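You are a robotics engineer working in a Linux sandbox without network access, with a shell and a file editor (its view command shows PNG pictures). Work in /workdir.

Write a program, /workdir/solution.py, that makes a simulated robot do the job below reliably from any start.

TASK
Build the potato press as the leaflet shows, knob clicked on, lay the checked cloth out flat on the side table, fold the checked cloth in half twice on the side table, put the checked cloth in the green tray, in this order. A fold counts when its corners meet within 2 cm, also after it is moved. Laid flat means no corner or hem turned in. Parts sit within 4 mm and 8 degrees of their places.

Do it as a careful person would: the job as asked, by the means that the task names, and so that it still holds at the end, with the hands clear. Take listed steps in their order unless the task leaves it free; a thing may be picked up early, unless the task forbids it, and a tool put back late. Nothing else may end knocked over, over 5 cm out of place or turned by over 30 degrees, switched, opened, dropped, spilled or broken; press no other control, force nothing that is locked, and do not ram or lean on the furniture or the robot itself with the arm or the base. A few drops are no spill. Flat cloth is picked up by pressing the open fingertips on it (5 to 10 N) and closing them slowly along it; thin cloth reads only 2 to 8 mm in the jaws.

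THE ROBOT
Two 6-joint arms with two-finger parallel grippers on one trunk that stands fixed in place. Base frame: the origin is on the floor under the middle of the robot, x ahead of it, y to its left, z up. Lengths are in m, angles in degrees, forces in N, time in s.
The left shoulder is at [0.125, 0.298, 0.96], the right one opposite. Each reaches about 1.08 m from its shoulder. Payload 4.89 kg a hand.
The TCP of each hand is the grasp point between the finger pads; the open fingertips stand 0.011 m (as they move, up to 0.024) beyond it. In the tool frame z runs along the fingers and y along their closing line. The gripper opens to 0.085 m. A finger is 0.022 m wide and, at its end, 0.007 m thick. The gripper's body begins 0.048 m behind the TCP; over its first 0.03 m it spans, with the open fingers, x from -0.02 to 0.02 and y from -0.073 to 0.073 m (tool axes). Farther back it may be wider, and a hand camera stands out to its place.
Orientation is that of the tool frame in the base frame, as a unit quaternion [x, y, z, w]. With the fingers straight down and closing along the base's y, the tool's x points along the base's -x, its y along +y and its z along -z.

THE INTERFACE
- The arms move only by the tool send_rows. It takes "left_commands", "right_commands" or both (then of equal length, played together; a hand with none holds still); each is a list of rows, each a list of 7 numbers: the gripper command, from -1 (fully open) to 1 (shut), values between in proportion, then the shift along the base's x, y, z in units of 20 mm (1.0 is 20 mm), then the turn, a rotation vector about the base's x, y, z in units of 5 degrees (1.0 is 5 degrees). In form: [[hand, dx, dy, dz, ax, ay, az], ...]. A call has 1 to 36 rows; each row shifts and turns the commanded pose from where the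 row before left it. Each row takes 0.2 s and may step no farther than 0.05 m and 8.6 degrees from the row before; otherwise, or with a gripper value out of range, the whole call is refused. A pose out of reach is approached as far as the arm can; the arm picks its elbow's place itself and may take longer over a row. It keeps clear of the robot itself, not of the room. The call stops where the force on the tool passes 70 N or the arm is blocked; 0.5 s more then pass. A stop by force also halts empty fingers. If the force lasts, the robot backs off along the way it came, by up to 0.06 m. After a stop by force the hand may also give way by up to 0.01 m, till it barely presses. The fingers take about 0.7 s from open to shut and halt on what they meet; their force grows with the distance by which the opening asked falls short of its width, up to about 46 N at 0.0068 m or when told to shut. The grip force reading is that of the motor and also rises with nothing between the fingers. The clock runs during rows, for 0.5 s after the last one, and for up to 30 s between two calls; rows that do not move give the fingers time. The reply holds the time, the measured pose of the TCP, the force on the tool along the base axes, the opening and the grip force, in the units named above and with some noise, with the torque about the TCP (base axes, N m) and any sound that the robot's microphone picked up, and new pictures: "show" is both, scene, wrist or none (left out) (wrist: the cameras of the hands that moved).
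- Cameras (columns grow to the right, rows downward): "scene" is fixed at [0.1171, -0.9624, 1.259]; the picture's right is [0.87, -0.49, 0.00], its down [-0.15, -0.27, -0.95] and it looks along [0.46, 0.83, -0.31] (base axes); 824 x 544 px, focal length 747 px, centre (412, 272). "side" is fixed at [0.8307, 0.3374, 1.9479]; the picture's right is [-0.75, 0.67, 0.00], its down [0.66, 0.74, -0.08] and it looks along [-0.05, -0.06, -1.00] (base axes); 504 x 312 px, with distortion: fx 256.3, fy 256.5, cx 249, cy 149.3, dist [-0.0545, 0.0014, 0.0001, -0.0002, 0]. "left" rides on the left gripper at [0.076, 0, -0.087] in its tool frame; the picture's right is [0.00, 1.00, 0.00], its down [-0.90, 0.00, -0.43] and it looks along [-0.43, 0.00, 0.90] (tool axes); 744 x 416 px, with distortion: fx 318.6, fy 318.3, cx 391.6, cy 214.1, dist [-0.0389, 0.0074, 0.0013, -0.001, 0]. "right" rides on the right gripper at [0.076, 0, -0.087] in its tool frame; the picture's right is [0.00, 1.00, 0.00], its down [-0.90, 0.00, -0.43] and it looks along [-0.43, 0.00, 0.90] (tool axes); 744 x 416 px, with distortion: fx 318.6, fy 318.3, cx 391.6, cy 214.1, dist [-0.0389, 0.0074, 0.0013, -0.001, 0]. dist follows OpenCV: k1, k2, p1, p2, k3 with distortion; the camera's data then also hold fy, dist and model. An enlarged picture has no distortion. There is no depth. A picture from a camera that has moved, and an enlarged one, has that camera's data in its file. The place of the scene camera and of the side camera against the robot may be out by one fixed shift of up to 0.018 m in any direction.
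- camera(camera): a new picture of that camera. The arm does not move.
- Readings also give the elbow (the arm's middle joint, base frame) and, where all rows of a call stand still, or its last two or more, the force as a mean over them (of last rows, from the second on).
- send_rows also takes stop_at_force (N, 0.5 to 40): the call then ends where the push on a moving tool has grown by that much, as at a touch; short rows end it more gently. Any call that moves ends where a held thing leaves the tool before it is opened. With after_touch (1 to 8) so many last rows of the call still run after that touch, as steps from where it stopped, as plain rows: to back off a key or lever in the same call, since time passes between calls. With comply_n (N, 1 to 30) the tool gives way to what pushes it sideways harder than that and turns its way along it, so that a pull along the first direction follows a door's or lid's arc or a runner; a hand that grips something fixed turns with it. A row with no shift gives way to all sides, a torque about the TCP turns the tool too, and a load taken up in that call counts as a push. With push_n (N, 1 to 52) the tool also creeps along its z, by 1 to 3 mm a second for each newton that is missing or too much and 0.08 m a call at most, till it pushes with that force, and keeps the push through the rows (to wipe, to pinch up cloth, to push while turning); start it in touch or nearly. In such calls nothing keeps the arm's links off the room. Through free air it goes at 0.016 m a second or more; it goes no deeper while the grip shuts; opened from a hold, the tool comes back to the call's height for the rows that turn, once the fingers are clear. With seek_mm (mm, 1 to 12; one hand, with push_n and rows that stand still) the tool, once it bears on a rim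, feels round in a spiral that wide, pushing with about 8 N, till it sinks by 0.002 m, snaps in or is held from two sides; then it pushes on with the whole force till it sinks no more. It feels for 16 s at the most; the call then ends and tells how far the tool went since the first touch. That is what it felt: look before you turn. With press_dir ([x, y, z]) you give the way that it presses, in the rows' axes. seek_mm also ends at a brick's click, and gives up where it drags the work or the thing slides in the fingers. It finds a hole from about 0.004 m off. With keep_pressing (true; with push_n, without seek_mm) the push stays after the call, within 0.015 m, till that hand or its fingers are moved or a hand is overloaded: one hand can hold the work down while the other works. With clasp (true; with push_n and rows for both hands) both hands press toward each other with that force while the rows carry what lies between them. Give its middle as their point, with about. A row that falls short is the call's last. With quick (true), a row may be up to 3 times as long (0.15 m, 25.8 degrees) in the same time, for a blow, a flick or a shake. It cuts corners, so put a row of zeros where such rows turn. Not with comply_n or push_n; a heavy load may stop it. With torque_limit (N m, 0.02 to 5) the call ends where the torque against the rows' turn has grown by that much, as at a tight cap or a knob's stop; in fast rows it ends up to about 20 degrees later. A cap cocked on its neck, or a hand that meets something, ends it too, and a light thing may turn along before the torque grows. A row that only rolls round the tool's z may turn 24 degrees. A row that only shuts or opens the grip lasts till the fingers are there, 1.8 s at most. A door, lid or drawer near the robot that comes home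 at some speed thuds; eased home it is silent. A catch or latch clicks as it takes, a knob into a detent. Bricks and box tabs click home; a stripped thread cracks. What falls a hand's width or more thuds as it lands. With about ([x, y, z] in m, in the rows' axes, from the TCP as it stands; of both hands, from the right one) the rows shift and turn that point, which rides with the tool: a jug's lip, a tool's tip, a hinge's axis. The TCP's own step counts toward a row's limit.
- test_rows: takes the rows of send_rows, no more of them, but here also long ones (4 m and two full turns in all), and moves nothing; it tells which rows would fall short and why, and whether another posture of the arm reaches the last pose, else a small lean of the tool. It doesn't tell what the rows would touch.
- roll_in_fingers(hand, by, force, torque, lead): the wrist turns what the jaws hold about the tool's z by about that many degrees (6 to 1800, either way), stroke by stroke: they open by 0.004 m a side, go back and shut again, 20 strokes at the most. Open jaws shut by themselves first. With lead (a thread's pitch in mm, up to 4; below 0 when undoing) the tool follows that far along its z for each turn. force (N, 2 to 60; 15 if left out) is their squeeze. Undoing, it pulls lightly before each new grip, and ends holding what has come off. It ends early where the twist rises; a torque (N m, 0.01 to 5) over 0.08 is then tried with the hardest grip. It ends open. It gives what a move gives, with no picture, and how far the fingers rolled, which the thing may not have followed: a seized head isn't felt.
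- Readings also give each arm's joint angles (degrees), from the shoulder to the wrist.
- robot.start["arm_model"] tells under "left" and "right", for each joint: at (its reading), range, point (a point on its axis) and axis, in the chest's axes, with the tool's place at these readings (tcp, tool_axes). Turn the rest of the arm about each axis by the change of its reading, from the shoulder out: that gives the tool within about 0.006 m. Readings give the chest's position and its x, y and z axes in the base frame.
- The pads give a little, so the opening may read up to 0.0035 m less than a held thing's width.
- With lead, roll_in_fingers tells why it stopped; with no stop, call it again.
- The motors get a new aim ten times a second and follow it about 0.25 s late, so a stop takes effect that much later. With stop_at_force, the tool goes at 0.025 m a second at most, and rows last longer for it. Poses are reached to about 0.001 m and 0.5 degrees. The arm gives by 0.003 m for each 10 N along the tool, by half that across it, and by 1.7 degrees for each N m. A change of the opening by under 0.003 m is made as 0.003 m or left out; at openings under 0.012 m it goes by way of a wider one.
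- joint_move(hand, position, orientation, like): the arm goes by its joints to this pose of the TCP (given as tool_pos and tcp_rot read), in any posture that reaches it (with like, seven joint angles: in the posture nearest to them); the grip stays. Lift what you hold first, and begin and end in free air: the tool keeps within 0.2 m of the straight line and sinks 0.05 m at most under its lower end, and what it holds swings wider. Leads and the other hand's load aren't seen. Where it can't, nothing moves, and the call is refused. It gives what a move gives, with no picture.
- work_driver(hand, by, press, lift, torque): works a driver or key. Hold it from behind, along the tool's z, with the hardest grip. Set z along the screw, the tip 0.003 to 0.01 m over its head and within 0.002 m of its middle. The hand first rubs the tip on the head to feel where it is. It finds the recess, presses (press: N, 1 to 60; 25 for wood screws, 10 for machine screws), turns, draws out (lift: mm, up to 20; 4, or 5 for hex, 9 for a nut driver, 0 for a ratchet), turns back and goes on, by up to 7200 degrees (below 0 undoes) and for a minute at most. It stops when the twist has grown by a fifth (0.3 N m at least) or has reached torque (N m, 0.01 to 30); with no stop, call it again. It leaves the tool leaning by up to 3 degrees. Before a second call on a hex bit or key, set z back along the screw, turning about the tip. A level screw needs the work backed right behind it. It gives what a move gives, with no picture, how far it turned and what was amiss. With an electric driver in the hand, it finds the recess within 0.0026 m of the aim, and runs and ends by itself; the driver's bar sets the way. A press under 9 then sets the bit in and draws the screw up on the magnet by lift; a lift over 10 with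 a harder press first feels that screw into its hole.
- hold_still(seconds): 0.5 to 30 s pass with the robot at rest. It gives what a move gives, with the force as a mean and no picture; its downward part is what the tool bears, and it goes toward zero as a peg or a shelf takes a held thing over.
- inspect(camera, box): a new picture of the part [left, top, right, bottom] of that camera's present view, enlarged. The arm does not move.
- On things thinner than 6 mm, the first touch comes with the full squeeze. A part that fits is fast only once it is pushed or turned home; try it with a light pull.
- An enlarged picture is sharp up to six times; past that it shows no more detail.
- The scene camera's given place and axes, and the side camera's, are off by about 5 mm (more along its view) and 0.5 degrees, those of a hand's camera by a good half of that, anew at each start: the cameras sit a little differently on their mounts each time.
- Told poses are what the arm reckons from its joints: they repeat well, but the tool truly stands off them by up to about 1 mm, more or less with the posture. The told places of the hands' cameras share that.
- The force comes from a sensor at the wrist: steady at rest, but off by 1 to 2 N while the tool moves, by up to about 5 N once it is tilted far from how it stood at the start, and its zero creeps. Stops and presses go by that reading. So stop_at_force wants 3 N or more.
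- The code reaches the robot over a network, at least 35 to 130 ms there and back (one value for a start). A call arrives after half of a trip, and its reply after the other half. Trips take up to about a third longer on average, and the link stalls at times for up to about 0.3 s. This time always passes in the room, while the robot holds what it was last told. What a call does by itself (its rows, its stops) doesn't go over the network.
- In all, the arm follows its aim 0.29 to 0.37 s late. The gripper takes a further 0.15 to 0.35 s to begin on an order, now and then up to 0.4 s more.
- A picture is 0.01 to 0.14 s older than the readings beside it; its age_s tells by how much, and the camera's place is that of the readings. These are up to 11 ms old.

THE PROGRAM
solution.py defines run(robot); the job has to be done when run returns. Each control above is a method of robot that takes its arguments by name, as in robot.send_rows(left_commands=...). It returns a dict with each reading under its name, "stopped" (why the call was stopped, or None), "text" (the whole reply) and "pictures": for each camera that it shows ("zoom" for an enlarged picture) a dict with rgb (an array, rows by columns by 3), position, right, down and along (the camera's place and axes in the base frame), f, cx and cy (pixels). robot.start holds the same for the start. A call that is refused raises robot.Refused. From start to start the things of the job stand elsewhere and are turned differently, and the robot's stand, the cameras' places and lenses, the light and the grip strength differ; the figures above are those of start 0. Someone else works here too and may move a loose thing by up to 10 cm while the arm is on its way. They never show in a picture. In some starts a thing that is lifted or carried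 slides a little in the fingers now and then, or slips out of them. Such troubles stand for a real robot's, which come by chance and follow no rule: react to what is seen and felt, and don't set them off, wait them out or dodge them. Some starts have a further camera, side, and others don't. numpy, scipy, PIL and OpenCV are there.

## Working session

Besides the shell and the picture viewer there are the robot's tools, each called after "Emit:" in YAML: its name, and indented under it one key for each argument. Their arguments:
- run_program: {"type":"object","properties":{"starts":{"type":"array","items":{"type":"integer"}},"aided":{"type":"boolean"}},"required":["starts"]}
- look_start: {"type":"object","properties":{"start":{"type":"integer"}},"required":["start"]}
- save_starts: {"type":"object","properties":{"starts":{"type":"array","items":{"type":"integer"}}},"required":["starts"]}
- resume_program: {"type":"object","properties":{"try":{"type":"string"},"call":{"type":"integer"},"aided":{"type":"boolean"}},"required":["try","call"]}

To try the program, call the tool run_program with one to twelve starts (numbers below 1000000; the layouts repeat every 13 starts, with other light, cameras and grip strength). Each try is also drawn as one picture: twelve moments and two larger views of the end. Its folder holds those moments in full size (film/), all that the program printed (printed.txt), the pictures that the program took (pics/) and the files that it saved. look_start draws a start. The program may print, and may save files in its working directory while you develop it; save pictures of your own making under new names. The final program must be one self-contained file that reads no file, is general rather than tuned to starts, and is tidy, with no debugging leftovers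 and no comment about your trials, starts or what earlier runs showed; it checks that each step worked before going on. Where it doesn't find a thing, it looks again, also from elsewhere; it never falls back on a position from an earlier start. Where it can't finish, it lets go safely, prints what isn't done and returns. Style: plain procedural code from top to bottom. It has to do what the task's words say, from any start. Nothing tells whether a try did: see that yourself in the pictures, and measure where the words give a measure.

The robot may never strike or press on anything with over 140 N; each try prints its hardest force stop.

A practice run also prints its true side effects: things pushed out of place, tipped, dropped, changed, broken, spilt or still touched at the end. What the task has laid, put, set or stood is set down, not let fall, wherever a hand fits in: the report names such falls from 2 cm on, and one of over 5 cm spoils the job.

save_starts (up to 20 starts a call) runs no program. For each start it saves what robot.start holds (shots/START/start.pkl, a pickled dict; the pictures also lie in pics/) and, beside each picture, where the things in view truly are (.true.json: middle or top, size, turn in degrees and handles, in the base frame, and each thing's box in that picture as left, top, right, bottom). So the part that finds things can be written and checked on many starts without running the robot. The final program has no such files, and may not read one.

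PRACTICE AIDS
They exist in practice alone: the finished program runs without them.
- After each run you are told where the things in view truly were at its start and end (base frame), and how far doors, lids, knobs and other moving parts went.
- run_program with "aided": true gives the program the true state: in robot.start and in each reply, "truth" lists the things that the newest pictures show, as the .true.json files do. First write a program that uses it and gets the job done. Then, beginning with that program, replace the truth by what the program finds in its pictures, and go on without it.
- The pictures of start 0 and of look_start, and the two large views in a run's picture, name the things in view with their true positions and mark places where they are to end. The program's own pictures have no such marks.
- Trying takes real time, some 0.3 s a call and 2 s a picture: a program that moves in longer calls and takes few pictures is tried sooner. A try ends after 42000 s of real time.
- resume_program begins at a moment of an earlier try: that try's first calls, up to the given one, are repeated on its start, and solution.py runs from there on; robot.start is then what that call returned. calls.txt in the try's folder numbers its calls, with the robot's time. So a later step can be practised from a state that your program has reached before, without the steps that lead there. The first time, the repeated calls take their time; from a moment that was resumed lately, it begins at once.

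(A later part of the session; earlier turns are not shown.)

```bash
cd /workdir; wc -l src/*.py
```

```text
   79 src/10_head.py
  131 src/20_vision.py
   89 src/25_flat_vision.py
  171 src/30_arms.py
  227 src/40_press.py
  375 src/50_cloth.py
   43 src/60_run.py
 1115 total
```

```bash
cd /workdir; cat src/10_head.py src/30_arms.py src/50_cloth.py src/60_run.py
```

```text
"""Build the potato press, spread the checked cloth, fold it twice and lay it in the green tray.

Lengths are in metres and angles in degrees, in the base frame. Poses are poses of the fingertips.
"""
import cv2
import numpy as np
from scipy.optimize import least_squares
from scipy.spatial.transform import Rotation

HANDS = ("left", "right")
SIDE = {"left": 1, "right": -1}
ARM_BASE = {"left": np.array([0.06, 0.42, 0.96]), "right": np.array([0.06, -0.42, 0.96])}
FINGERS_DOWN = Rotation.from_quat([0, 1, 0, 0])
TIP = 0.024            # how far the shut fingertips stand beyond the TCP
OPEN = 0.085           # widest opening of the fingers
TABLE = 0.74           # height of the side table
CLOTH = 0.333          # side of the cloth
TRAY = 0.225           # outer side of the tray
RIM = 0.025            # height of the tray's rim
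FLOOR = TABLE + 0.004  # height of the tray's floor

# How the round things look from above. rings: (height, radius) of the circles that make the outline;
# patch: radii between which the colour is taken; colour: see colours(); edge: weights of red, green
# and blue under which the thing is brighter than what lies round it; least: the likeness it must have.
PALE, DARK, RED, BRIGHT = (-1, 0, 1), (-1, 0, 0), (1, -1, 0), (0, 1, 0)
LOOKS = {
    "beaker": dict(rings=[(0.075, 0.0427)], patch=(0, 0.038), colour=(0.42, 0.18, -0.2), edge=PALE, least=0.4),
    "sieve": dict(rings=[(0.046, 0.047), (0.07, 0.0405)], patch=(0, 0.038), colour=(0.6, 0.22, -0.5), edge=PALE, least=0.45),
    "plunger": dict(rings=[(0.009, 0.036), (0.0, 0.036)], patch=(0.012, 0.031), colour=(0.55, 0.19, -1.2), edge=DARK, least=0.58),
    "lid": dict(rings=[(0.009, 0.043)], patch=(0.022, 0.04), colour=(0.62, 0.23, 0.45), edge=PALE, least=0.55),
    "knob": dict(rings=[(0.026, 0.02)], patch=(0, 0.015), colour=(-0.7, -0.9, -0.9), edge=RED, least=0.62),
    "filled sieve": dict(rings=[(0.046, 0.047), (0.07, 0.0405)], patch=(0, 0.038), colour=(0.46, 0.15, -1.75), edge=PALE, least=0.45),
    "pin": dict(rings=[(0.098, 0.005)], edge=BRIGHT),
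}

# The parts in the leaflet's order. top, grip: heights of its top and of the fingertips on it; opening,
# width: of the fingers before and after they shut; rise: how much higher it sits in the press than on
# the table; onto: what the press looks like before, with the rise and the top of that.
PARTS = {
    "sieve": dict(top=0.07, grip=0.042, opening=0.085, width=0.0805, rise=0.03, onto=("beaker", 0.0, 0.075)),
    "plunger": dict(top=0.098, grip=0.06, opening=0.04, width=0.0177, rise=0.033, onto=("sieve", 0.03, 0.1)),
    "lid": dict(top=0.022, grip=0.0115, opening=0.05, width=0.0347, rise=0.094, onto=("filled sieve", 0.03, 0.131)),
    "knob": dict(top=0.03, grip=0.008, opening=0.058, width=0.0397, rise=0.119, onto=("lid", 0.094, 0.131)),
}
ABOVE_PRESS = TABLE + 0.165  # the fingertips pass over everything at this height
ATTEMPTS = 4                 # how often the cloth is spread and folded afresh at most
ROUNDS = 16                  # how often the cloth is taken up at most to get it flat
STEPS = ("build the press", "lay the cloth flat", "fold it twice", "put it in the tray")
LOOKOUTS = ((0.73, 0.5), (0.76, 0.15), (0.84, 0.62), (0.76, -0.1), (0.9, 0.35))

state = {}


class Failed(Exception):
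    """A step did not work."""


# ---------------------------------------------------------------- geometry

def unit(v):
    return np.asarray(v, float) / np.linalg.norm(v)


def heading(v):
    return float(np.degrees(np.arctan2(v[1], v[0])))


def along(angle):
    return np.stack([np.cos(np.radians(angle)), np.sin(np.radians(angle))], -1)


def wrap(angle, period=360):
    return (angle + period / 2) % period - period / 2


def distance(a, b):
    return float(np.linalg.norm(np.subtract(a, b)))


# ---------------------------------------------------------------- arms

def turn_of(hand):
    return Rotation.from_quat(state["now"][hand + "_tcp_rot"])


def tcp(hand):
    return np.array(state["now"][hand + "_tool_pos"], float)


def tip(hand):
    return tcp(hand) + turn_of(hand).apply([0, 0, TIP])


def width(hand):
    return state["now"][hand + "_grip_width"]


def yaw_of(hand):
    return heading(turn_of(hand).apply([0, 1, 0])) - 90


def leant(turn, lean, toward):
    """A turn of the hand, leant so that the fingers point toward a heading."""
    return Rotation.from_rotvec(lean * np.append(along(toward - 90), 0), degrees=True) * turn


def spare_reach(hand, point, turn):
    """How much farther the arm could stretch with its fingertips at this pose."""
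    fingers = turn.apply([0, 0, 1])
    wrist = point - (0.242 + TIP) * fingers - ARM_BASE[hand]
    swing = heading(wrist) + SIDE[hand] * np.degrees(np.arcsin(0.134 / np.hypot(*wrist[:2])))
    across = np.append(along(swing + 90), 0)
    forearm_end = wrist - 0.1 * unit(np.cross(fingers, across))
    return 0.816 - np.linalg.norm(forearm_end - (forearm_end @ across) * across)


def pose(hand, xy, z, yaw, lean=0.0, toward=0.0, give=None):
    """Fingertips at a place, turned by yaw and leant toward a heading.

    Where the arm needs it to reach, the hand leans further: away from the arm's base, or toward `give`.
    """
    point = np.array([xy[0], xy[1], z], float)
    turn = leant(Rotation.from_euler("z", yaw, degrees=True) * FINGERS_DOWN, lean, toward)
    give = heading(point - ARM_BASE[hand]) if give is None else give
    more = next((angle for angle in range(0, 44, 2) if spare_reach(hand, point, leant(turn, angle, give)) > 0.012), 44)
    return point, leant(turn, more, give)


def shifted(hand, *shifts):
    """Poses that lie by these shifts from the hand's present one."""
    return [(tip(hand) + shift, turn_of(hand)) for shift in shifts]


def grip_command(opening):
    return float(np.clip(1 - 2 * opening / OPEN, -1, 1))


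def call(control, **arguments):
    try:
        return getattr(state["robot"], control)(**arguments)
    except state["robot"].Refused as refusal:
        raise Failed(refusal)


def send(rows, **options):
    """Play rows for one hand or both. Tells whether a touch that was asked for ended them."""
    count = len(next(iter(rows.values())))
    for first in range(0, count, 36):
        state["now"] = call("send_rows", **{hand + "_commands": rows[hand][first:first + 36] for hand in rows}, **options)
        stopped = state["now"]["stopped"]
        if stopped and "stop_at_force" in options and "asked" in stopped:
            return True
        if stopped and "left the tool" in stopped:
            break
        if stopped:
            raise Failed(stopped)
    return False


def drawn_in(hand, point, turn):
    """A place on the way, drawn toward the arm's base if it is out of reach."""
    missing = max(0.004 - spare_reach(hand, point, turn), 0)
    return point - missing * np.append(unit((point - ARM_BASE[hand])[:2]), 0)


def move(paths, step=0.04, opening=None, **options):
    """Take hands through lists of poses, together. Tells whether a touch that was asked for ended the way."""
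    if opening is not None:
        state["opening"].update(dict.fromkeys(paths, opening))
    tracks = {hand: [(tip(hand), turn_of(hand))] for hand in paths}
    for goals in zip(*paths.values()):
        starts = [track[-1] for track in tracks.values()]
        shifts = [goal[0] - start[0] for start, goal in zip(starts, goals)]
        swings = [(goal[1] * start[1].inv()).as_rotvec() for start, goal in zip(starts, goals)]
        count = 1 + int(max(np.linalg.norm(shifts, axis=1).max() / step, np.linalg.norm(swings, axis=1).max() / np.radians(8)))
        for hand, start, shift, swing in zip(paths, starts, shifts, swings):
            for share in np.arange(1, count + 1) / count:
                turn = Rotation.from_rotvec(share * swing) * start[1]
                tracks[hand].append((drawn_in(hand, start[0] + share * shift, turn), turn))
    rows = {hand: [] for hand in paths}
    for hand, track in tracks.items():
        for (point, turn), (next_point, next_turn) in zip(track, track[1:]):
            shift = next_point - point - next_turn.apply([0, 0, TIP]) + turn.apply([0, 0, TIP])
            swing = (next_turn * turn.inv()).as_rotvec(degrees=True)
            rows[hand].append([grip_command(state["opening"][hand]), *(shift / 0.02).tolist(), *(swing / 5).tolist()])
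    if send(rows, **options):
        return True
    if any(distance(tip(hand), path[-1][0]) > 0.028 for hand, path in paths.items()):
        raise Failed(state["now"]["stopped"] or "an arm fell short of its aim")
    return False


def set_fingers(hands, openings, **options):
    """Take the fingers through some openings, a row each, while the hands stay."""
    state["opening"].update(dict.fromkeys(hands, openings[-1]))
    send({hand: [[grip_command(opening)] + [0.0] * 6 for opening in openings] for hand in hands}, **options)


def press_down(hands, force, rows, **options):
    set_fingers(hands, [0.0] * rows, push_n=force, press_dir=[0, 0, -1], **options)


def raise_hands(hands):
    """Raise empty hands till they pass over everything."""
    low = [hand for hand in hands if tip(hand)[2] < ABOVE_PRESS - 0.005]
    if low:
        move({hand: [pose(hand, tip(hand)[:2], ABOVE_PRESS, yaw_of(hand))] for hand in low})


def park(hand):
    """Take a hand back from the table, out of the other's way."""
    place = (0.55, -0.3) if hand == "right" else (0.55, 0.5)
    if distance(tip(hand)[:2], place) > 0.01:
        raise_hands([hand])
        move({hand: [pose(hand, place, TABLE + 0.25, 0)]}, opening=OPEN)


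def look(middle=None, z=TABLE, half=None):
    """A picture from the left hand's camera: all of it, or enlarged round a place."""
    if middle is None:
        picture = call("camera", camera="left")["pictures"]["left"]
    else:
        first, turn, point = state["camera"]
        change = turn_of("left") * turn.inv()
        camera = dict(first, position=tcp("left") + change.apply(first["position"] - point),
                      **{axis: change.apply(first[axis]) for axis in ("right", "down", "along")})
        pixel = project(camera, middle, z)
        size = half * camera["f"] / ((np.append(middle, z) - camera["position"]) @ camera["along"])
        box = np.clip([pixel - size, pixel + size], 0, first["rgb"].shape[1::-1])
        picture = call("inspect", camera="left", box=box.astype(int).ravel().tolist())["pictures"]["zoom"]
    return remounted(picture, state["mount"])


def look_over(middle, z, yaw, ahead, depth, half, opening=None):
    """Bring the left camera `depth` above a place and `ahead` before it, and take an enlarged picture."""
    move({"left": [pose("left", middle + (0.076 - ahead) * along(yaw), z + depth - 0.111, yaw)]}, opening=opening)
    return look(middle, z, half)


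def search(what, recognise, lookouts):
    """Look from one place after another until something is recognised in the picture."""
    raise_hands(["left"])
    for place in lookouts:
        move({"left": [pose("left", place, TABLE + 0.39, 0)]}, opening=OPEN)
        found = recognise(look())
        if found is not None:
            return found
    raise Failed(f"the {what} is not to be seen")


# ---------------------------------------------------------------- the cloth

def note_tray(middle, angle):
    """Note the tray's middle, the heading of its sides, and the y that its leftmost part has."""
    state["tray"], state["tray heading"] = middle, angle
    state["tray side"] = middle[1] + (TRAY / 2 - 0.015) * np.abs(along(angle)).sum() + 0.015


def find_tray():
    park("right")
    note_tray(*search("green tray", tray_in, ((0.74, 0.0), (0.7, -0.1), (0.8, 0.1)) + LOOKOUTS))


def near_tray(place, margin):
    offsets = along(state["tray heading"] + np.array([0, 90])) @ (place - state["tray"])
    return np.linalg.norm(np.maximum(np.abs(offsets) - TRAY / 2, 0)) < margin


def find_cloth(y):
    """Look for the cloth, first about this y, then closely from straight above it."""
    def recognise(picture):
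        cloth, tray = cloth_in(picture), tray_in(picture)
        if tray and distance(tray[0], state["tray"]) > 0.015:
            note_tray(*tray)
        return cloth["hem"] if cloth["area"] > 0.01 else None

    park("right")
    hem = search("cloth", recognise, ((state["edge"] + 0.12, y),) + LOOKOUTS)
    middle, size = (hem.min(0) + hem.max(0)) / 2, np.ptp(hem, axis=0).max()
    point = np.array([hem[:, 0].min() + 0.09, middle[1], TABLE + max(0.25, 1.45 * size - 0.111)])
    while spare_reach("left", point, FINGERS_DOWN) < 0.012:
        point[0] -= 0.01
    move({"left": [(point, FINGERS_DOWN)]})
    cloth = cloth_in(look(middle, TABLE, size / 2 + 0.05))
    if cloth["area"] < 0.01:
        raise Failed("the cloth is not where it was")
    return cloth


def over_cloth(hand, place, height, yaw, give=None):
    """A pose over the cloth. Raised on the left side, the right hand leans so that the left arm passes it."""
    lean = np.interp(place[1], (0.15, 0.27), (0, 20)) * np.interp(height, (0.03, 0.1), (0, 1)) if hand == "right" else 0
    return pose(hand, place, TABLE + height, yaw, lean, 90, give)


def reach_over(spots, bite):
    """Bring the open fingertips close over the cloth. spots: place and yaw by hand."""
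    paths = {}
    for hand, (place, yaw) in spots.items():
        outward = yaw if abs(wrap(yaw - heading(place - ARM_BASE[hand][:2]))) < 90 else yaw + 180
        heights = (0.12 if tip(hand)[2] > TABLE + 0.06 else 0.032, 0.032)
        paths[hand] = [over_cloth(hand, place, height, yaw, outward) for height in heights]
    move({hand: path[:1] for hand, path in paths.items()}, opening=bite)
    move({hand: path[1:] for hand, path in paths.items()}, step=0.023)


def set_on_table(hands):
    move({hand: shifted(hand, [0, 0, TABLE + 0.005 - tip(hand)[2]]) for hand in hands}, step=0.005, stop_at_force=12)
    if any(tip(hand)[2] > TABLE + 0.018 for hand in hands):
        raise Failed("the fingers met something over the cloth")


def pinch(hands, bite):
    """Press the open fingertips on the cloth, shut them slowly along it, and lift what they have gathered."""
    set_on_table(hands)
    set_fingers(hands, [bite, bite, *np.arange(bite - 0.005, 0.0115, -0.005), 0, 0, 0], push_n=7, press_dir=[0, 0, -1])
    move({hand: shifted(hand, [0, 0, 0.02]) for hand in hands}, step=0.02)
    set_fingers(hands, [0.0])


def undo_pinch(hand, bite):
    """Press the shut fingertips on the table and open them there, which draws the pinched cloth out flat."""
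    set_on_table([hand])
    set_fingers([hand], [0, 0, *np.arange(0.015, bite, 0.005), bite], push_n=7, press_dir=[0, 0, -1])
    move({hand: shifted(hand, [0, 0, 0.025])}, step=0.02)


def holds(hand, thinnest=0.0009, thickest=0.02):
    return thinnest < width(hand) < thickest


def check_cloth_held(hands, thinnest=0.0009, thickest=0.02):
    if not all(holds(hand, thinnest, thickest) for hand in hands):
        raise Failed("the cloth is not in the fingers as it should be")


def release(hands, opening=0.04):
< truncated lines 338-349 >
...edge"] + 0.32 - places[:, 0].max(), state["tray side"] + 0.2 - places[:, 1].mean()
        try:
            move({hand: [over_cloth(hand, tip(hand)[:2] + shift, height, yaw_of(hand))
                         for shift, height in (((ahead / 2, sideways), 0.13), ((ahead, sideways), 0.02))] for hand in hands})
        except Failed:
            pass
    release(hands)


def take_tip(hand, place, inward, yaw):
    """Pinch a tip of the crumpled cloth; after a miss, farther in and with a wider bite."""
    for inset, bite in ((0.016, 0.04), (0.028, 0.055), (0.042, 0.055)):
        reach_over({hand: (place + inset * inward, yaw)}, bite)
        pinch([hand], bite)
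        if holds(hand):
            return
    check_cloth_held([hand])


def draw_out(cloth, by):
    """Draw the cloth's left tip further to the left; where there is no room for that, draw its right tip near."""
    place = outmost_tip(cloth, 100)
    goal = place + by * along(80 if place[0] < state["edge"] + 0.28 else 110)
    if goal[1] > state["tray side"] + 0.45:
        place, goal = outmost_tip(cloth, -135), np.array([state["edge"] + 0.1, state["tray side"] + 0.07])
    inward = unit(cloth["middle"] - place)
    take_tip("left", place, inward, wrap(heading(inward) + 90, 180))
    move({"left": [pose("left", goal + tip("left")[:2] - place, TABLE + 0.008, yaw_of("left"))]}, step=0.02)
    release(["left"])


def fetch_from_tray(cloth):
    """Pinch the cloth where it is nearest to the tray's middle, and lay it on the table."""
    places = np.vstack([cloth["middle"], cloth["hem"] + 0.2 * (cloth["middle"] - cloth["hem"])])
    place = places[np.argmin(np.linalg.norm(places - state["tray"], axis=1))]
    park("left")
    take_tip("right", place, unit(state["tray"] + 0.001 - place), 45)
    move({"right": [over_cloth("right", place, 0.3, 45)]})
    give_up_hold()


def take_tips(cloth):
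    """Pinch the tips that stick out of the crumpled cloth to the left and toward the robot.

    Gives the yaws at which they hang untwisted, or None if one had first to be drawn out.
    """
    left = outmost_tip(cloth, 100)
    right = outmost_tip(cloth, 157, away_from=left)
    if near_tray(left, 0.035):
        return fetch_from_tray(cloth)
    if distance(left, right) < 0.165 or near_tray(right, 0.035) or right[0] > state["edge"] + 0.28:
        return draw_out(cloth, max(0.215 - distance(left, right), 0.05))
    inward, across = unit(cloth["middle"] - left), unit((cloth["middle"] - right) * [1, 0.5])
    yaw = wrap(heading(inward) + 90, 180)
    take_tip("left", left, inward, yaw)
    take_tip("right", right, across, (heading(across) + 35) / 2)
    return {"left": wrap(yaw - 70 - heading(inward)), "right": 50}


def take_hem(cloth, bite, inset):
    """Pinch both ends of the near or the right hem, whichever shows more of its length, a finger outside it.

    Gives the yaws at which they hang untwisted, or None if the cloth had first to be drawn off the tray.
    """
    hems = {180: (135, -135), -90: (-45, -135)}
    ends = {side: [outmost_tip(cloth, toward) for toward in hems[side]] for side in hems}
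    side = max(hems, key=lambda side: min(distance(*ends[side]), CLOTH - 0.025) + 0.00005 * side)
    left, right = ends[side]
    if distance(left, right) < 0.2 or right[0] > state["edge"] + 0.2:
        return take_tips(cloth)
    if near_tray(left, 0.015) or near_tray(right, 0.015):
        return draw_out(cloth, 0.07)
    hem = heading(left - right)
    inward = along(hem + (90 if side == -90 else -90)) * (inset + bite / 2)
    yaws = {"left": -90 if side == 180 else 90, "right": 90}
    reach_over({"left": (left - 0.013 * along(hem) + inward, hem - 90 + yaws["left"]),
                "right": (right + 0.013 * along(hem) + inward, hem - 90 + yaws["right"])}, bite)
    pinch(HANDS, bite)
    check_cloth_held(HANDS)
    return yaws


def spread(yaws, low):
    """Hang the cloth before the table, stretch it, draw it up over the edge and let go of it on the way.

    Let go from above, the held corners fall flat; let go low, the fingers sweep a doubled hem open.
    """
    edge = state["edge"]
    half = np.clip(distance(tip("left"), tip("right")) / 2, 0.095, 0.13)
    y = state["tray side"] + 0.03 + CLOTH / 2

    def both(way):
        return {hand: [pose(hand, (edge + x, y + SIDE[hand] * half), TABLE + z, yaws[hand]) for x, z in way] for hand in HANDS}

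    lift = {hand: [over_cloth(hand, tip(hand)[:2] - [0.03, 0], 0.16, yaws[hand])] for hand in HANDS}
    move({hand: lift[hand] + path for hand, path in both(((0.025, 0.34), (-0.055, 0.32))).items()})
    check_cloth_held(HANDS)
    wider = {hand: shifted(hand, [0, SIDE[hand] * (0.16 - half), 0]) for hand in HANDS}
    taut = move(wider, step=0.005, stop_at_force=4)
    check_cloth_held(HANDS)
    half = (tip("left")[1] - tip("right")[1]) / 2 - 0.001 * taut
    y = min(y, state["tray side"] + 0.075 + half)
    if low:
        move(both(((-0.045, 0.1), (0.045, 0.04), (0.31, 0.015), (0.33, 0.007))))
        check_cloth_held(HANDS)
        set_fingers(HANDS, [0.025])
        move(both(((0.345, 0.009), (0.363, 0.012), (0.367, 0.027), (0.345, 0.08))))
    else:
        end = 0.305 if half > 0.14 else 0.315
        move(both(((-0.045, 0.11), (0.045, 0.065), (end - 0.05, 0.065), (end, 0.06))))
        check_cloth_held(HANDS)
        creeping = [(end + 0.005 * row, 0.06 - 0.001 * row) for row in range(1, 7)]
        move(both(creeping + [(end + 0.045, 0.06), (end + 0.045, 0.1)]), opening=0.02)


def lies_square(cloth, corners):
    """Whether the cloth shows its whole size, and lies where it can be folded."""
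    return (cloth["area"] > 0.955 * CLOTH ** 2 and np.abs(sides_of(corners) - CLOTH - 0.002).max() < 0.014
            and corner_gaps(cloth, corners).max() < 0.012 and abs(corners[0, 0] - corners[1, 0]) < 0.06
            and corners[:, 0].min() > state["edge"] - 0.002 and 0.008 < corners[:2, 0].mean() - state["edge"] < 0.06
            and corners[:, 1].min() < state["tray side"] + 0.08 and not near_tray((corners[0] + corners[3]) / 2, 0.005))


def corner_height(corner):
    """How high the far left corner stands up, from how far it shifts between a steep view and a slanting one."""
    reaches, slants = [], []
    for ahead, depth in ((0.09, 0.32), (0.23, 0.21)):
        picture = look_over(corner, TABLE, 45, ahead, depth, 0.07)
        hem = cloth_in(picture)["hem"]
        reaches.append(np.max(hem @ along(45), initial=0))
        slants.append((corner - picture["position"][:2]) @ along(45) / (picture["position"][2] - TABLE))
    return (reaches[1] - reaches[0]) / (slants[1] - slants[0])


def lay_flat():
    """Spread the cloth out till nothing is turned in and the corner that ends on top lies flat. Gives the corners."""
    trouble, misses, by_hem = "the cloth does not come flat", 0, True
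    for count in range(ROUNDS):
        try:
            make_room()
            cloth = find_cloth(state["tray side"] + 0.19)
            share = cloth["area"] / CLOTH ** 2
            if share > 0.9 and lies_square(cloth, corners := corners_of(cloth)) and corner_height(corners[2]) < ear_limit(count):
                return corners
            if share > (0.42 if by_hem else 0.8):
                yaws = take_hem(cloth, *((0.036, -0.005), (0.045, -0.002))[misses % 2])
            else:
                yaws = take_tips(cloth)
            if yaws:
                spread(yaws, yaws["right"] == 90 and all(holds(hand, 0.002) for hand in HANDS))
            by_hem = True
        except Failed as reason:
            trouble, misses, by_hem = reason, misses + 1, not by_hem
            give_up_hold()
    raise Failed(trouble)


def ear_limit(count):
    return 0.008 + 0.0007 * count


def fold_once(corners):
    """Lift the cloth by the middles of its near and far hems and lay it down doubled. Gives the strip's corners."""
    near, far = corners[:2].mean(0), corners[2:].mean(0)
    inward = unit(far - near)
    move({"left": [pose("left", far, TABLE + 0.2, 0)]})
    reach_over({"left": (far - 0.016 * inward, heading(corners[2] - corners[3]) - 90),
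                "right": (near + 0.015 * inward, heading(corners[1] - corners[0]) - 90)}, 0.05)
    pinch(HANDS, 0.05)
    check_cloth_held(HANDS, thickest=0.0045)
    state["one ridge"] = min(width("left"), width("right"))
    side, half = state["tray side"], distance(tip("left"), tip("right")) / 2
    move({hand: [over_cloth(hand, tip(hand)[:2], 0.08, yaw_of(hand))] for hand in HANDS}, step=0.03)
    way = ((0.21, 0.18), (0.31, 0.18), (0.32, 0.155), (0.27, 0.125), (0.22, 0.08), (0.16, 0.035), (0.11, 0.015), (0.06, 0.008))
    move({hand: [over_cloth(hand, (state["edge"] + 0.19 + SIDE[hand] * half, side + y), z, 0) for y, z in way]
          for hand in HANDS}, step=0.03)
    check_cloth_held(HANDS)
    release(HANDS)

    cloth = find_cloth(side + 0.12)
    corners = corners_of(cloth)
    if np.abs(sides_of(corners) - [0.17, 0.342, 0.17, 0.342]).max() > 0.012:
        raise Failed("the corners of the first fold do not meet")
    return corners


def fold_again(corners):
    """Lift the strip by its middle and lay it down doubled, the new fold just over the table's edge. Gives its y."""
    edge, y = state["edge"], state["tray side"] + 0.105
    open_side, fold_side = corners[1:3].mean(0), corners[[0, 3]].mean(0)
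    inward = unit(fold_side - open_side)
    yaw = heading(corners[2:].mean(0) - corners[:2].mean(0))
    reach_over({"left": (open_side + 0.018 * inward, yaw - 90), "right": (fold_side - 0.022 * inward, yaw + 90)}, 0.05)
    pinch(["right"], 0.05)
    check_cloth_held(["right"])
    # The raised fold arches both layers, so that the left fingers gather the lower one too.
    for closer, higher in arches():
        move({"right": shifted("right", np.append(-closer * inward, higher))}, step=0.02)
        probe("arched")
        pinch(["left"], 0.05)
        if holds("left", state["one ridge"] + 0.0005):
            break
        undo_pinch("left", 0.05)
    check_cloth_held(HANDS)
    half = distance(tip("left"), tip("right")) / 2

    def both(way, aside=0.0):
        return {hand: [pose(hand, (edge + x, y + SIDE[hand] * (half + aside)), TABLE + z, -90 * SIDE[hand], lean)
                       for x, z, lean in way] for hand in HANDS}

    move(both([(open_side[0] - edge, 0.18, 0)]), step=0.04)
    probe("f2hang")
    move(both(((0.275, 0.18, 10), (0.285, 0.16, 15), (0.225, 0.125, 15), (0.165, 0.07, 25), (0.105, 0.032, 38),
               (0.06, 0.018, 50), (0.03, 0.013, 62), (0.0, 0.011, 70), (-0.001, 0.005, 70))), step=0.03)
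    check_cloth_held(HANDS)
    move(both([(-0.003, 0.008, 70)] * 3), opening=0.018)
    move(both([(-0.003, 0.008, 70)], 0.045), step=0.015)
    move(both(((0.003, 0.022, 70), (0.06, 0.06, 55), (0.12, 0.12, 30), (0.12, 0.17, 10)), 0.05), step=0.03)

    corners = corners_of(find_cloth(y))
    if np.abs(sides_of(corners) - [0.172, 0.154, 0.17, 0.154]).max() > 0.012:
        raise Failed("the corners of the second fold do not meet")
    return corners[:2, 1].mean()


def arches():
    return ((0.006, 0.025), (0.012, 0.025))


def side_by_side(way):
    """Poses of both hands on the folded cloth's near side, toed in. way: their middle, height, lean and heading."""
    toe = Rotation.from_euler("y", -20, degrees=True)
    return {hand: [(np.append(middle + SIDE[hand] * 0.052 * along(toward + 90), TABLE + z),
                    leant(Rotation.from_euler("z", toward - 90 * SIDE[hand], degrees=True) * FINGERS_DOWN, lean, toward) * toe)
                   for middle, z, lean, toward in way] for hand in HANDS}


def put_in_tray(y):
    """Take the folded cloth by the fold that overhangs the table and draw it over the far rim into the tray."""
    def at_edge(*way):
        return side_by_side([((state["edge"] + x, y), z, lean, 0) for x, z, lean in way])

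    find_tray()
    tray, toward = state["tray"], wrap(state["tray heading"] - 10, 90) + 10
    move({"left": [pose("left", (state["edge"] + 0.12, y + 0.1), TABLE + 0.2, -90)]}, opening=0.05)
    move(at_edge((0.12, 0.16, 30)), opening=0.05)
    move(at_edge((0.08, 0.09, 68), (0.0, 0.052, 77), (-0.03, 0.04, 78), (-0.03, 0.002, 77), (-0.002, -0.004, 73)), step=0.03)
    probe("clamp0")
    move(at_edge((0.0, 0.002, 73)), step=0.003, opening=0.03)
    move(at_edge((0.001, 0.005, 73)), step=0.003, opening=0.015)
    set_fingers(HANDS, [0.0])
    probe("clamp1")
    check_cloth_held(HANDS, 0.002)

    move(at_edge((0.005, 0.03, 73), (0.07, 0.1, 68), (0.12, 0.19, 55)))
    move(side_by_side([(tray + 0.125 * along(toward), 0.19, 58, toward)]))
    check_cloth_held(HANDS, 0.002)
    probe("carry")
    way = ((0.125, 0.148, 58), (0.08, 0.135, 55), (0.04, 0.11, 50), (0.005, 0.075, 46), (-0.02, 0.045, 43), (-0.04, 0.025, 41), (-0.05, 0.016, 40))
    move(side_by_side([(tray + ahead * along(toward), z, lean, toward) for ahead, z, lean in way]), step=0.025)
    check_cloth_held(HANDS, 0.002)
    probe("intray")
    move({hand: shifted(hand, *[[0, 0, 0.004]] * 3) for hand in HANDS}, opening=0.016)
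    backward = np.append(-np.sin(np.radians(40)) * along(toward), np.cos(np.radians(40)))
    move({hand: shifted(hand, *np.outer([0.015, 0.035, 0.09], backward)) for hand in HANDS}, step=0.03)
    move({hand: [pose(hand, tip(hand)[:2] + [-0.03, 0.05 * SIDE[hand]], ABOVE_PRESS, -45 * SIDE[hand])] for hand in HANDS})

    cloth = find_cloth(tray[1])
    corners = corners_of(cloth)
    if not near_tray(cloth["middle"], 0.001) or np.abs(sides_of(corners) - 0.17).max() > 0.018:
        raise Failed("the cloth does not lie folded in the tray")


def probe(name):
    pass


# ---------------------------------------------------------------- the job

def begin(robot):
    state.update({"robot": robot, "now": robot.start, "mount": np.zeros(6), "opening": dict.fromkeys(HANDS, OPEN),
                  "press": None, "axis": None, "ruled out": [], "taken from": None})
    state["camera"] = call("camera", camera="left")["pictures"]["left"], turn_of("left"), tcp("left")
    park("right")


def clear_hands():
    for hand in reversed(HANDS):
        try:
            give_up_hold()
            park(hand)
        except Failed as reason:
            print(f"The {hand} hand is not parked:", reason)


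def run(robot):
    done = 0
    try:
        begin(robot)
        build_press()
        done = 1
        state["edge"] = search("table's edge", front_edge, ((0.72, 0.1),) + LOOKOUTS)
        find_tray()
        for attempts_left in reversed(range(ATTEMPTS)):
            done = 1
            corners = lay_flat()
            try:
                done = 2
                y = fold_again(fold_once(corners))
                done = 3
                put_in_tray(y)
                break
            except Failed:
                if not attempts_left:
                    raise
                give_up_hold()
        print("Done:", ", ".join(STEPS))
    except Failed as reason:
        print("Not done:", ", ".join(STEPS[done:]), f"({reason})")
    clear_hands()
```

```bash
cd /workdir; sed -n 78,100p src/50_cloth.py; cat src/20_vision.py src/25_flat_vision.py
```

```text
def holds(hand, thinnest=0.0009, thickest=0.02):
    return thinnest < width(hand) < thickest


def check_cloth_held(hands, thinnest=0.0009, thickest=0.02):
    if not all(holds(hand, thinnest, thickest) for hand in hands):
        raise Failed("the cloth is not in the fingers as it should be")


def release(hands, opening=0.04):
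    set_fingers(hands, [opening])
    move({hand: shifted(hand, [0, 0, 0.012], [0, 0, 0.03], [0, 0, 0.08]) for hand in hands})


def give_up_hold():
    """Lay whatever the fingers still hold of the cloth on the table, and let go of it."""
    hands = [hand for hand in HANDS if state["opening"][hand] == 0]
    if not hands:
        return
    places = np.array([tip(hand) for hand in hands])
    if places[:, 2].max() > TABLE + 0.06 and any(holds(hand) for hand in hands):
        ahead, sideways = state["edge"] + 0.32 - places[:, 0].max(), state["tray side"] + 0.2 - places[:, 1].mean()
        try:
# ---------------------------------------------------------------- pictures

def remounted(picture, error):
    """The picture with its camera shifted and turned by the error of its mount, in its own axes."""
    axes = np.array([picture["right"], picture["down"], picture["along"]], float).T
    right, down, ahead = (axes @ Rotation.from_rotvec(error[3:]).as_matrix()).T
    return dict(picture, position=picture["position"] + axes @ error[:3], right=right, down=down, along=ahead)


def project(picture, xy, z):
    """Pixels at which points at height z show."""
    xy = np.asarray(xy, float)
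    ray = np.concatenate([xy, np.full_like(xy[..., :1], z)], -1) - picture["position"]
    depth = np.maximum(ray @ picture["along"], 1e-3)
    x, y = ray @ picture["right"] / depth, ray @ picture["down"] / depth
    k1, k2, p1, p2, _ = picture.get("dist", (0, 0, 0, 0, 0))
    r2 = np.minimum(x * x + y * y, 3.0)
    gain = 1 + k1 * r2 + k2 * r2 * r2
    x, y = x * gain + 2 * p1 * x * y + p2 * (r2 + 2 * x * x), y * gain + p1 * (r2 + 2 * y * y) + 2 * p2 * x * y
    return np.stack([x * picture["f"] + picture["cx"], y * picture.get("fy", picture["f"]) + picture["cy"]], -1)


def unproject(picture, pixels, z):
    """Where pixels of an enlarged picture lie at height z."""
    x, y = ((pixels - [picture["cx"], picture["cy"]]) / picture["f"]).T
    ray = np.outer(x, picture["right"]) + np.outer(y, picture["down"]) + picture["along"]
    return picture["position"][:2] + ray[:, :2] * ((z - picture["position"][2]) / ray[:, 2:])


def sample(picture, xy, z):
    """Colours of a grid of points at height z; NaN where the picture does not show them."""
    pixels = project(picture, xy, z).astype(np.float32)
    rgb = np.asarray(picture["rgb"], np.float32)
    return cv2.remap(rgb, pixels[..., 0], pixels[..., 1], cv2.INTER_LINEAR, borderValue=(np.nan,) * 3)


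def grid(middle, half, step):
    """Points of a square in the base's x (rows) and y (columns)."""
    offsets = np.arange(-half, half, step)
    return np.stack(np.meshgrid(middle[0] + offsets, middle[1] + offsets, indexing="ij"), -1)


def wood_colour(picture):
    """Colour of the table top in this picture: that of its most common orange."""
    rgb = cv2.blur(np.asarray(picture["rgb"], np.float32), (5, 5))[::4, ::4].reshape(-1, 3) + 2
    blue, green = np.log(rgb[:, 2] / rgb[:, 0]), np.log(rgb[:, 1] / rgb[:, 0])
    orange = (blue < -0.55) & (green > -0.6) & (green < -0.1) & (rgb[:, 0] > 0.4 * np.percentile(rgb[:, 0], 95))
    if orange.sum() < 50:
        return np.median(rgb, 0)
    orange &= blue < np.percentile(blue[orange], 25) + 0.2
    return np.median(rgb[orange], 0)


def colours(picture, xy, z):
    """Blue over red, green over red and brightness, as logarithms against the table top."""
    rgb = (cv2.GaussianBlur(sample(picture, xy, z), (0, 0), 0.8) + 2) / wood_colour(picture)
    logs = np.log(rgb)
    return np.stack([logs[..., 2] - logs[..., 0], logs[..., 1] - logs[..., 0], logs[..., 1]], -1)


def ring_mean(values, inner, outer, step):
    offsets = np.arange(-int(outer / step), int(outer / step) + 1) * step
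    radius = np.hypot(*np.meshgrid(offsets, offsets))
    kernel = ((radius >= inner) & (radius <= outer)).astype(np.float32)
    return cv2.filter2D(values.astype(np.float32), -1, kernel / kernel.sum(), borderType=cv2.BORDER_CONSTANT)


def spot(picture, name, rise=0.0, near=None, avoid=()):
    """The place that looks most like a round thing, but for those to avoid, and how much so (0 to 1)."""
    look, step = LOOKS[name], 0.002
    height, radius = look["rings"][0]
    xy = grid(picture["position"][:2] + 0.15 * picture["along"][:2], 0.45, step) if near is None else grid(near, 0.19, step)
    seen = np.nan_to_num(colours(picture, xy, TABLE + rise + height))
    own = seen[..., 1] < -0.4 if name == "knob" else seen[..., 0] > 0.2
    filled = ring_mean(own, *look["patch"], step)
    free = 1 - ring_mean(own, radius + 0.003, radius + 0.009, step)
    spread = (0.6, 0.4, 0.8) if name == "knob" else (0.2, 0.15, 0.4)
    off = (ring_mean(seen, *look["patch"], step) - look["colour"]) / spread
    wood = (np.abs(colours(picture, xy, TABLE)[..., :2]) < (0.25, 0.15)).all(-1)
    on_table = np.clip(ring_mean(wood, radius + 0.006, radius + 0.03, step) * (2.5 + 25 * rise), 0, 1)
    score = filled ** 2 * free * on_table * np.exp(-0.5 * (off ** 2).sum(-1))
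    for place in avoid:
        score[np.linalg.norm(xy - place, axis=-1) < 0.05] = 0
    best = np.unravel_index(np.argmax(score), score.shape)
    return xy[best], float(score[best])


def outline(picture, name, middle, rise=0.0, search=0.012):
    """Fit a round thing's outline. Gives its middle, the share of the outline found, and its pixels."""
    look = LOOKS[name]
    eye = picture["position"]
    z = TABLE + rise + look["rings"][0][0]
    scales = np.array([(eye[2] - z) / (eye[2] - TABLE - rise - height) for height, _ in look["rings"]])
    radii = scales * [radius for _, radius in look["rings"]]
    normals = along(np.arange(0, 360, 4.0))
    weights = np.array(look["edge"]) / wood_colour(picture)
    middle = np.array(middle, float)
    for reach in (search, search / 2, search / 5):
        middles = eye[:2] + np.outer(scales, middle - eye[:2])
        outermost = np.argmax(normals @ middles.T + radii, 1)
        points = middles[outermost] + radii[outermost, None] * normals
        steps = np.arange(-reach - 0.001, reach + 0.001, 0.0002)
        profiles = sample(picture, points[:, None] + steps[:, None] * normals[:, None], z) @ weights
        fall = -np.gradient(cv2.GaussianBlur(profiles, (0, 0), sigmaX=2.5, sigmaY=0.6), axis=1)
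        fall = np.nan_to_num(fall)[:, 5:-5]
        offsets, strength = steps[5:-5][np.argmax(fall, 1)], fall.max(1)
        usable = strength > max(0.0015, 0.15 * np.percentile(strength, 80))
        if usable.sum() < 15:
            return middle, 0.0, None
        fit = least_squares(lambda v: np.append((normals @ v[:2] + v[2] - offsets)[usable], 1.5 * v[2]),
                            np.zeros(3), loss="soft_l1" if reach == search else "cauchy", f_scale=reach / 8).x
        middle += fit[:2]
    good = usable & (np.abs(normals @ fit[:2] + fit[2] - offsets) < 0.0008)
    if abs(fit[2]) > 0.002:
        return middle, 0.0, None
    return middle, float(good.mean()), project(picture, (points + offsets[:, None] * normals)[good], z)


def mount_error(views, middle):
    """The error of the camera's mount under which all views of the lid agree, and what misfit stays."""
    height, radius = LOOKS["lid"]["rings"][0]

    def misfit(v):
        rims = [unproject(remounted(picture, v[:6]), pixels, TABLE + height) for picture, pixels in views]
        return np.concatenate([np.linalg.norm(rim - v[6:8], axis=1) - radius - v[8] for rim in rims])

    prior = np.array([0.4, 0.4, 0.4, 0.2, 0.2, 0.2, 0, 0, 3])
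    fit = least_squares(lambda v: np.append(misfit(v), prior * v), [0, 0, 0, 0, 0, 0, *middle, 0], x_scale=0.001).x
    return fit[:6], float(np.sqrt(np.mean(misfit(fit) ** 2)))


def greenness(seen):
    return seen[..., 1] - 0.5 * seen[..., 0]


def largest_patch(mask, xy, weights):
    """Outline and filled mask of the connected patch that holds the most weight."""
    mask = cv2.morphologyEx(mask.astype(np.uint8), cv2.MORPH_OPEN, np.ones((3, 3), np.uint8))
    count, labels = cv2.connectedComponents(mask)
    totals = np.bincount(labels.ravel(), weights.ravel(), count)[1:]
    if not totals.any():
        return np.zeros((0, 2)), np.zeros_like(mask)
    contours, _ = cv2.findContours(np.uint8(labels == 1 + np.argmax(totals)), cv2.RETR_EXTERNAL, cv2.CHAIN_APPROX_NONE)
    columns, rows = contours[0][:, 0].T
    return xy[rows, columns], cv2.drawContours(np.zeros_like(mask), contours, 0, 1, -1)


def front_edge(picture):
    """The x of the table's front edge: where the wood begins, seen from the robot."""
    xy = grid(picture["position"][:2], 0.2, 0.001)
    tints = colours(picture, xy, TABLE)[..., 0]
    shown = np.isfinite(tints).any(1)
    tint, x = np.nanmedian(tints[shown], axis=1), xy[shown, 0, 0]
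    first = np.argmax(np.convolve(tint < 0.2, np.ones(12), "valid") == 12)
    if first < 6:
        return None
    near = slice(first - 6, first + 7)
    return float(x[near][np.argmin(np.gradient(tint[near]))])


def tray_in(picture):
    """The tray's middle and the heading of its sides, or None."""
    xy = grid(picture["position"][:2] + 0.15 * picture["along"][:2], 0.4, 0.002)
    mask = greenness(np.nan_to_num(colours(picture, xy, TABLE + RIM))) > 0.15
    rim, _ = largest_patch(mask, xy, mask)
    if len(rim) < 100:
        return None
    middle, sides, angle = cv2.minAreaRect(rim.astype(np.float32))
    return (np.array(middle), angle) if np.abs(np.subtract(sides, TRAY)).max() < 0.02 else None


def cloth_in(picture, z=TABLE + 0.002):
    """The cloth's outline over the table, its area, and how much of a small disc it covers at each point.

    That share is a half along a straight hem and a quarter at a square corner.
    """
    step = 0.001
    xy = grid(picture["position"][:2] + 0.1 * picture["along"][:2], 0.36, step)
    seen = np.nan_to_num(colours(picture, xy, z))
    woven = (seen[..., 0] > 0.3) & (greenness(seen) < 0.06) & (xy[..., 0] > state["edge"])
    checks = cv2.erode(np.uint8(woven & (seen[..., 0] > 1.05)), np.ones((3, 3), np.uint8))
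    woven &= cv2.distanceTransform(1 - checks, cv2.DIST_L2, 3) < 0.055 / step
    hem, filled = largest_patch(woven, xy, checks)
    rows, columns = np.round((hem - xy[0, 0]) / step).astype(int).T
    return dict(hem=hem, cover=ring_mean(filled, 0, 0.018, step)[rows, columns], area=filled.sum() * step ** 2,
                middle=xy[filled > 0].mean(0) if len(hem) else None)


def outmost_tip(cloth, toward, away_from=None):
    """The pointed part of the cloth's outline that sticks out farthest toward a heading."""
    score = cloth["hem"] @ along(toward) - 0.6 * np.maximum(cloth["cover"] - 0.34, 0)
    if away_from is not None:
        score[np.linalg.norm(cloth["hem"] - away_from, axis=1) < 0.06] = -np.inf
    near = np.linalg.norm(cloth["hem"] - cloth["hem"][np.argmax(score)], axis=1) < 0.008
    return cloth["hem"][near][np.argmin(cloth["cover"][near])]


def corners_of(cloth):
    """Corners of the four straight lines that fit the outline: near right, near left, far left, far right."""
    middle, _, angle = cv2.minAreaRect(cloth["hem"].astype(np.float32))
    lines = []
    for bearing in wrap(angle, 90) + np.array([-90, 180, 90, 0]):
        out, sideways = (cloth["hem"] - middle) @ along(bearing), (cloth["hem"] - middle) @ along(bearing + 90)
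        on_side = (out > 0) & (np.abs(sideways) < 0.8 * np.abs(sideways).max())
        slope, offset = np.polyfit(sideways[on_side], out[on_side], 1)
        lines.append(np.append(along(bearing) - slope * along(bearing + 90), -offset))
    crossings = np.cross(lines, np.roll(lines, -1, axis=0))
    return middle + crossings[:, :2] / crossings[:, 2:]


def sides_of(corners):
    """Lengths of the near, left, far and right side."""
    return np.linalg.norm(corners - np.roll(corners, -1, axis=0), axis=1)


def corner_gaps(cloth, corners):
    """How far the outline falls short of each corner."""
    return np.linalg.norm(cloth["hem"][:, None] - corners, axis=2).min(0)
```

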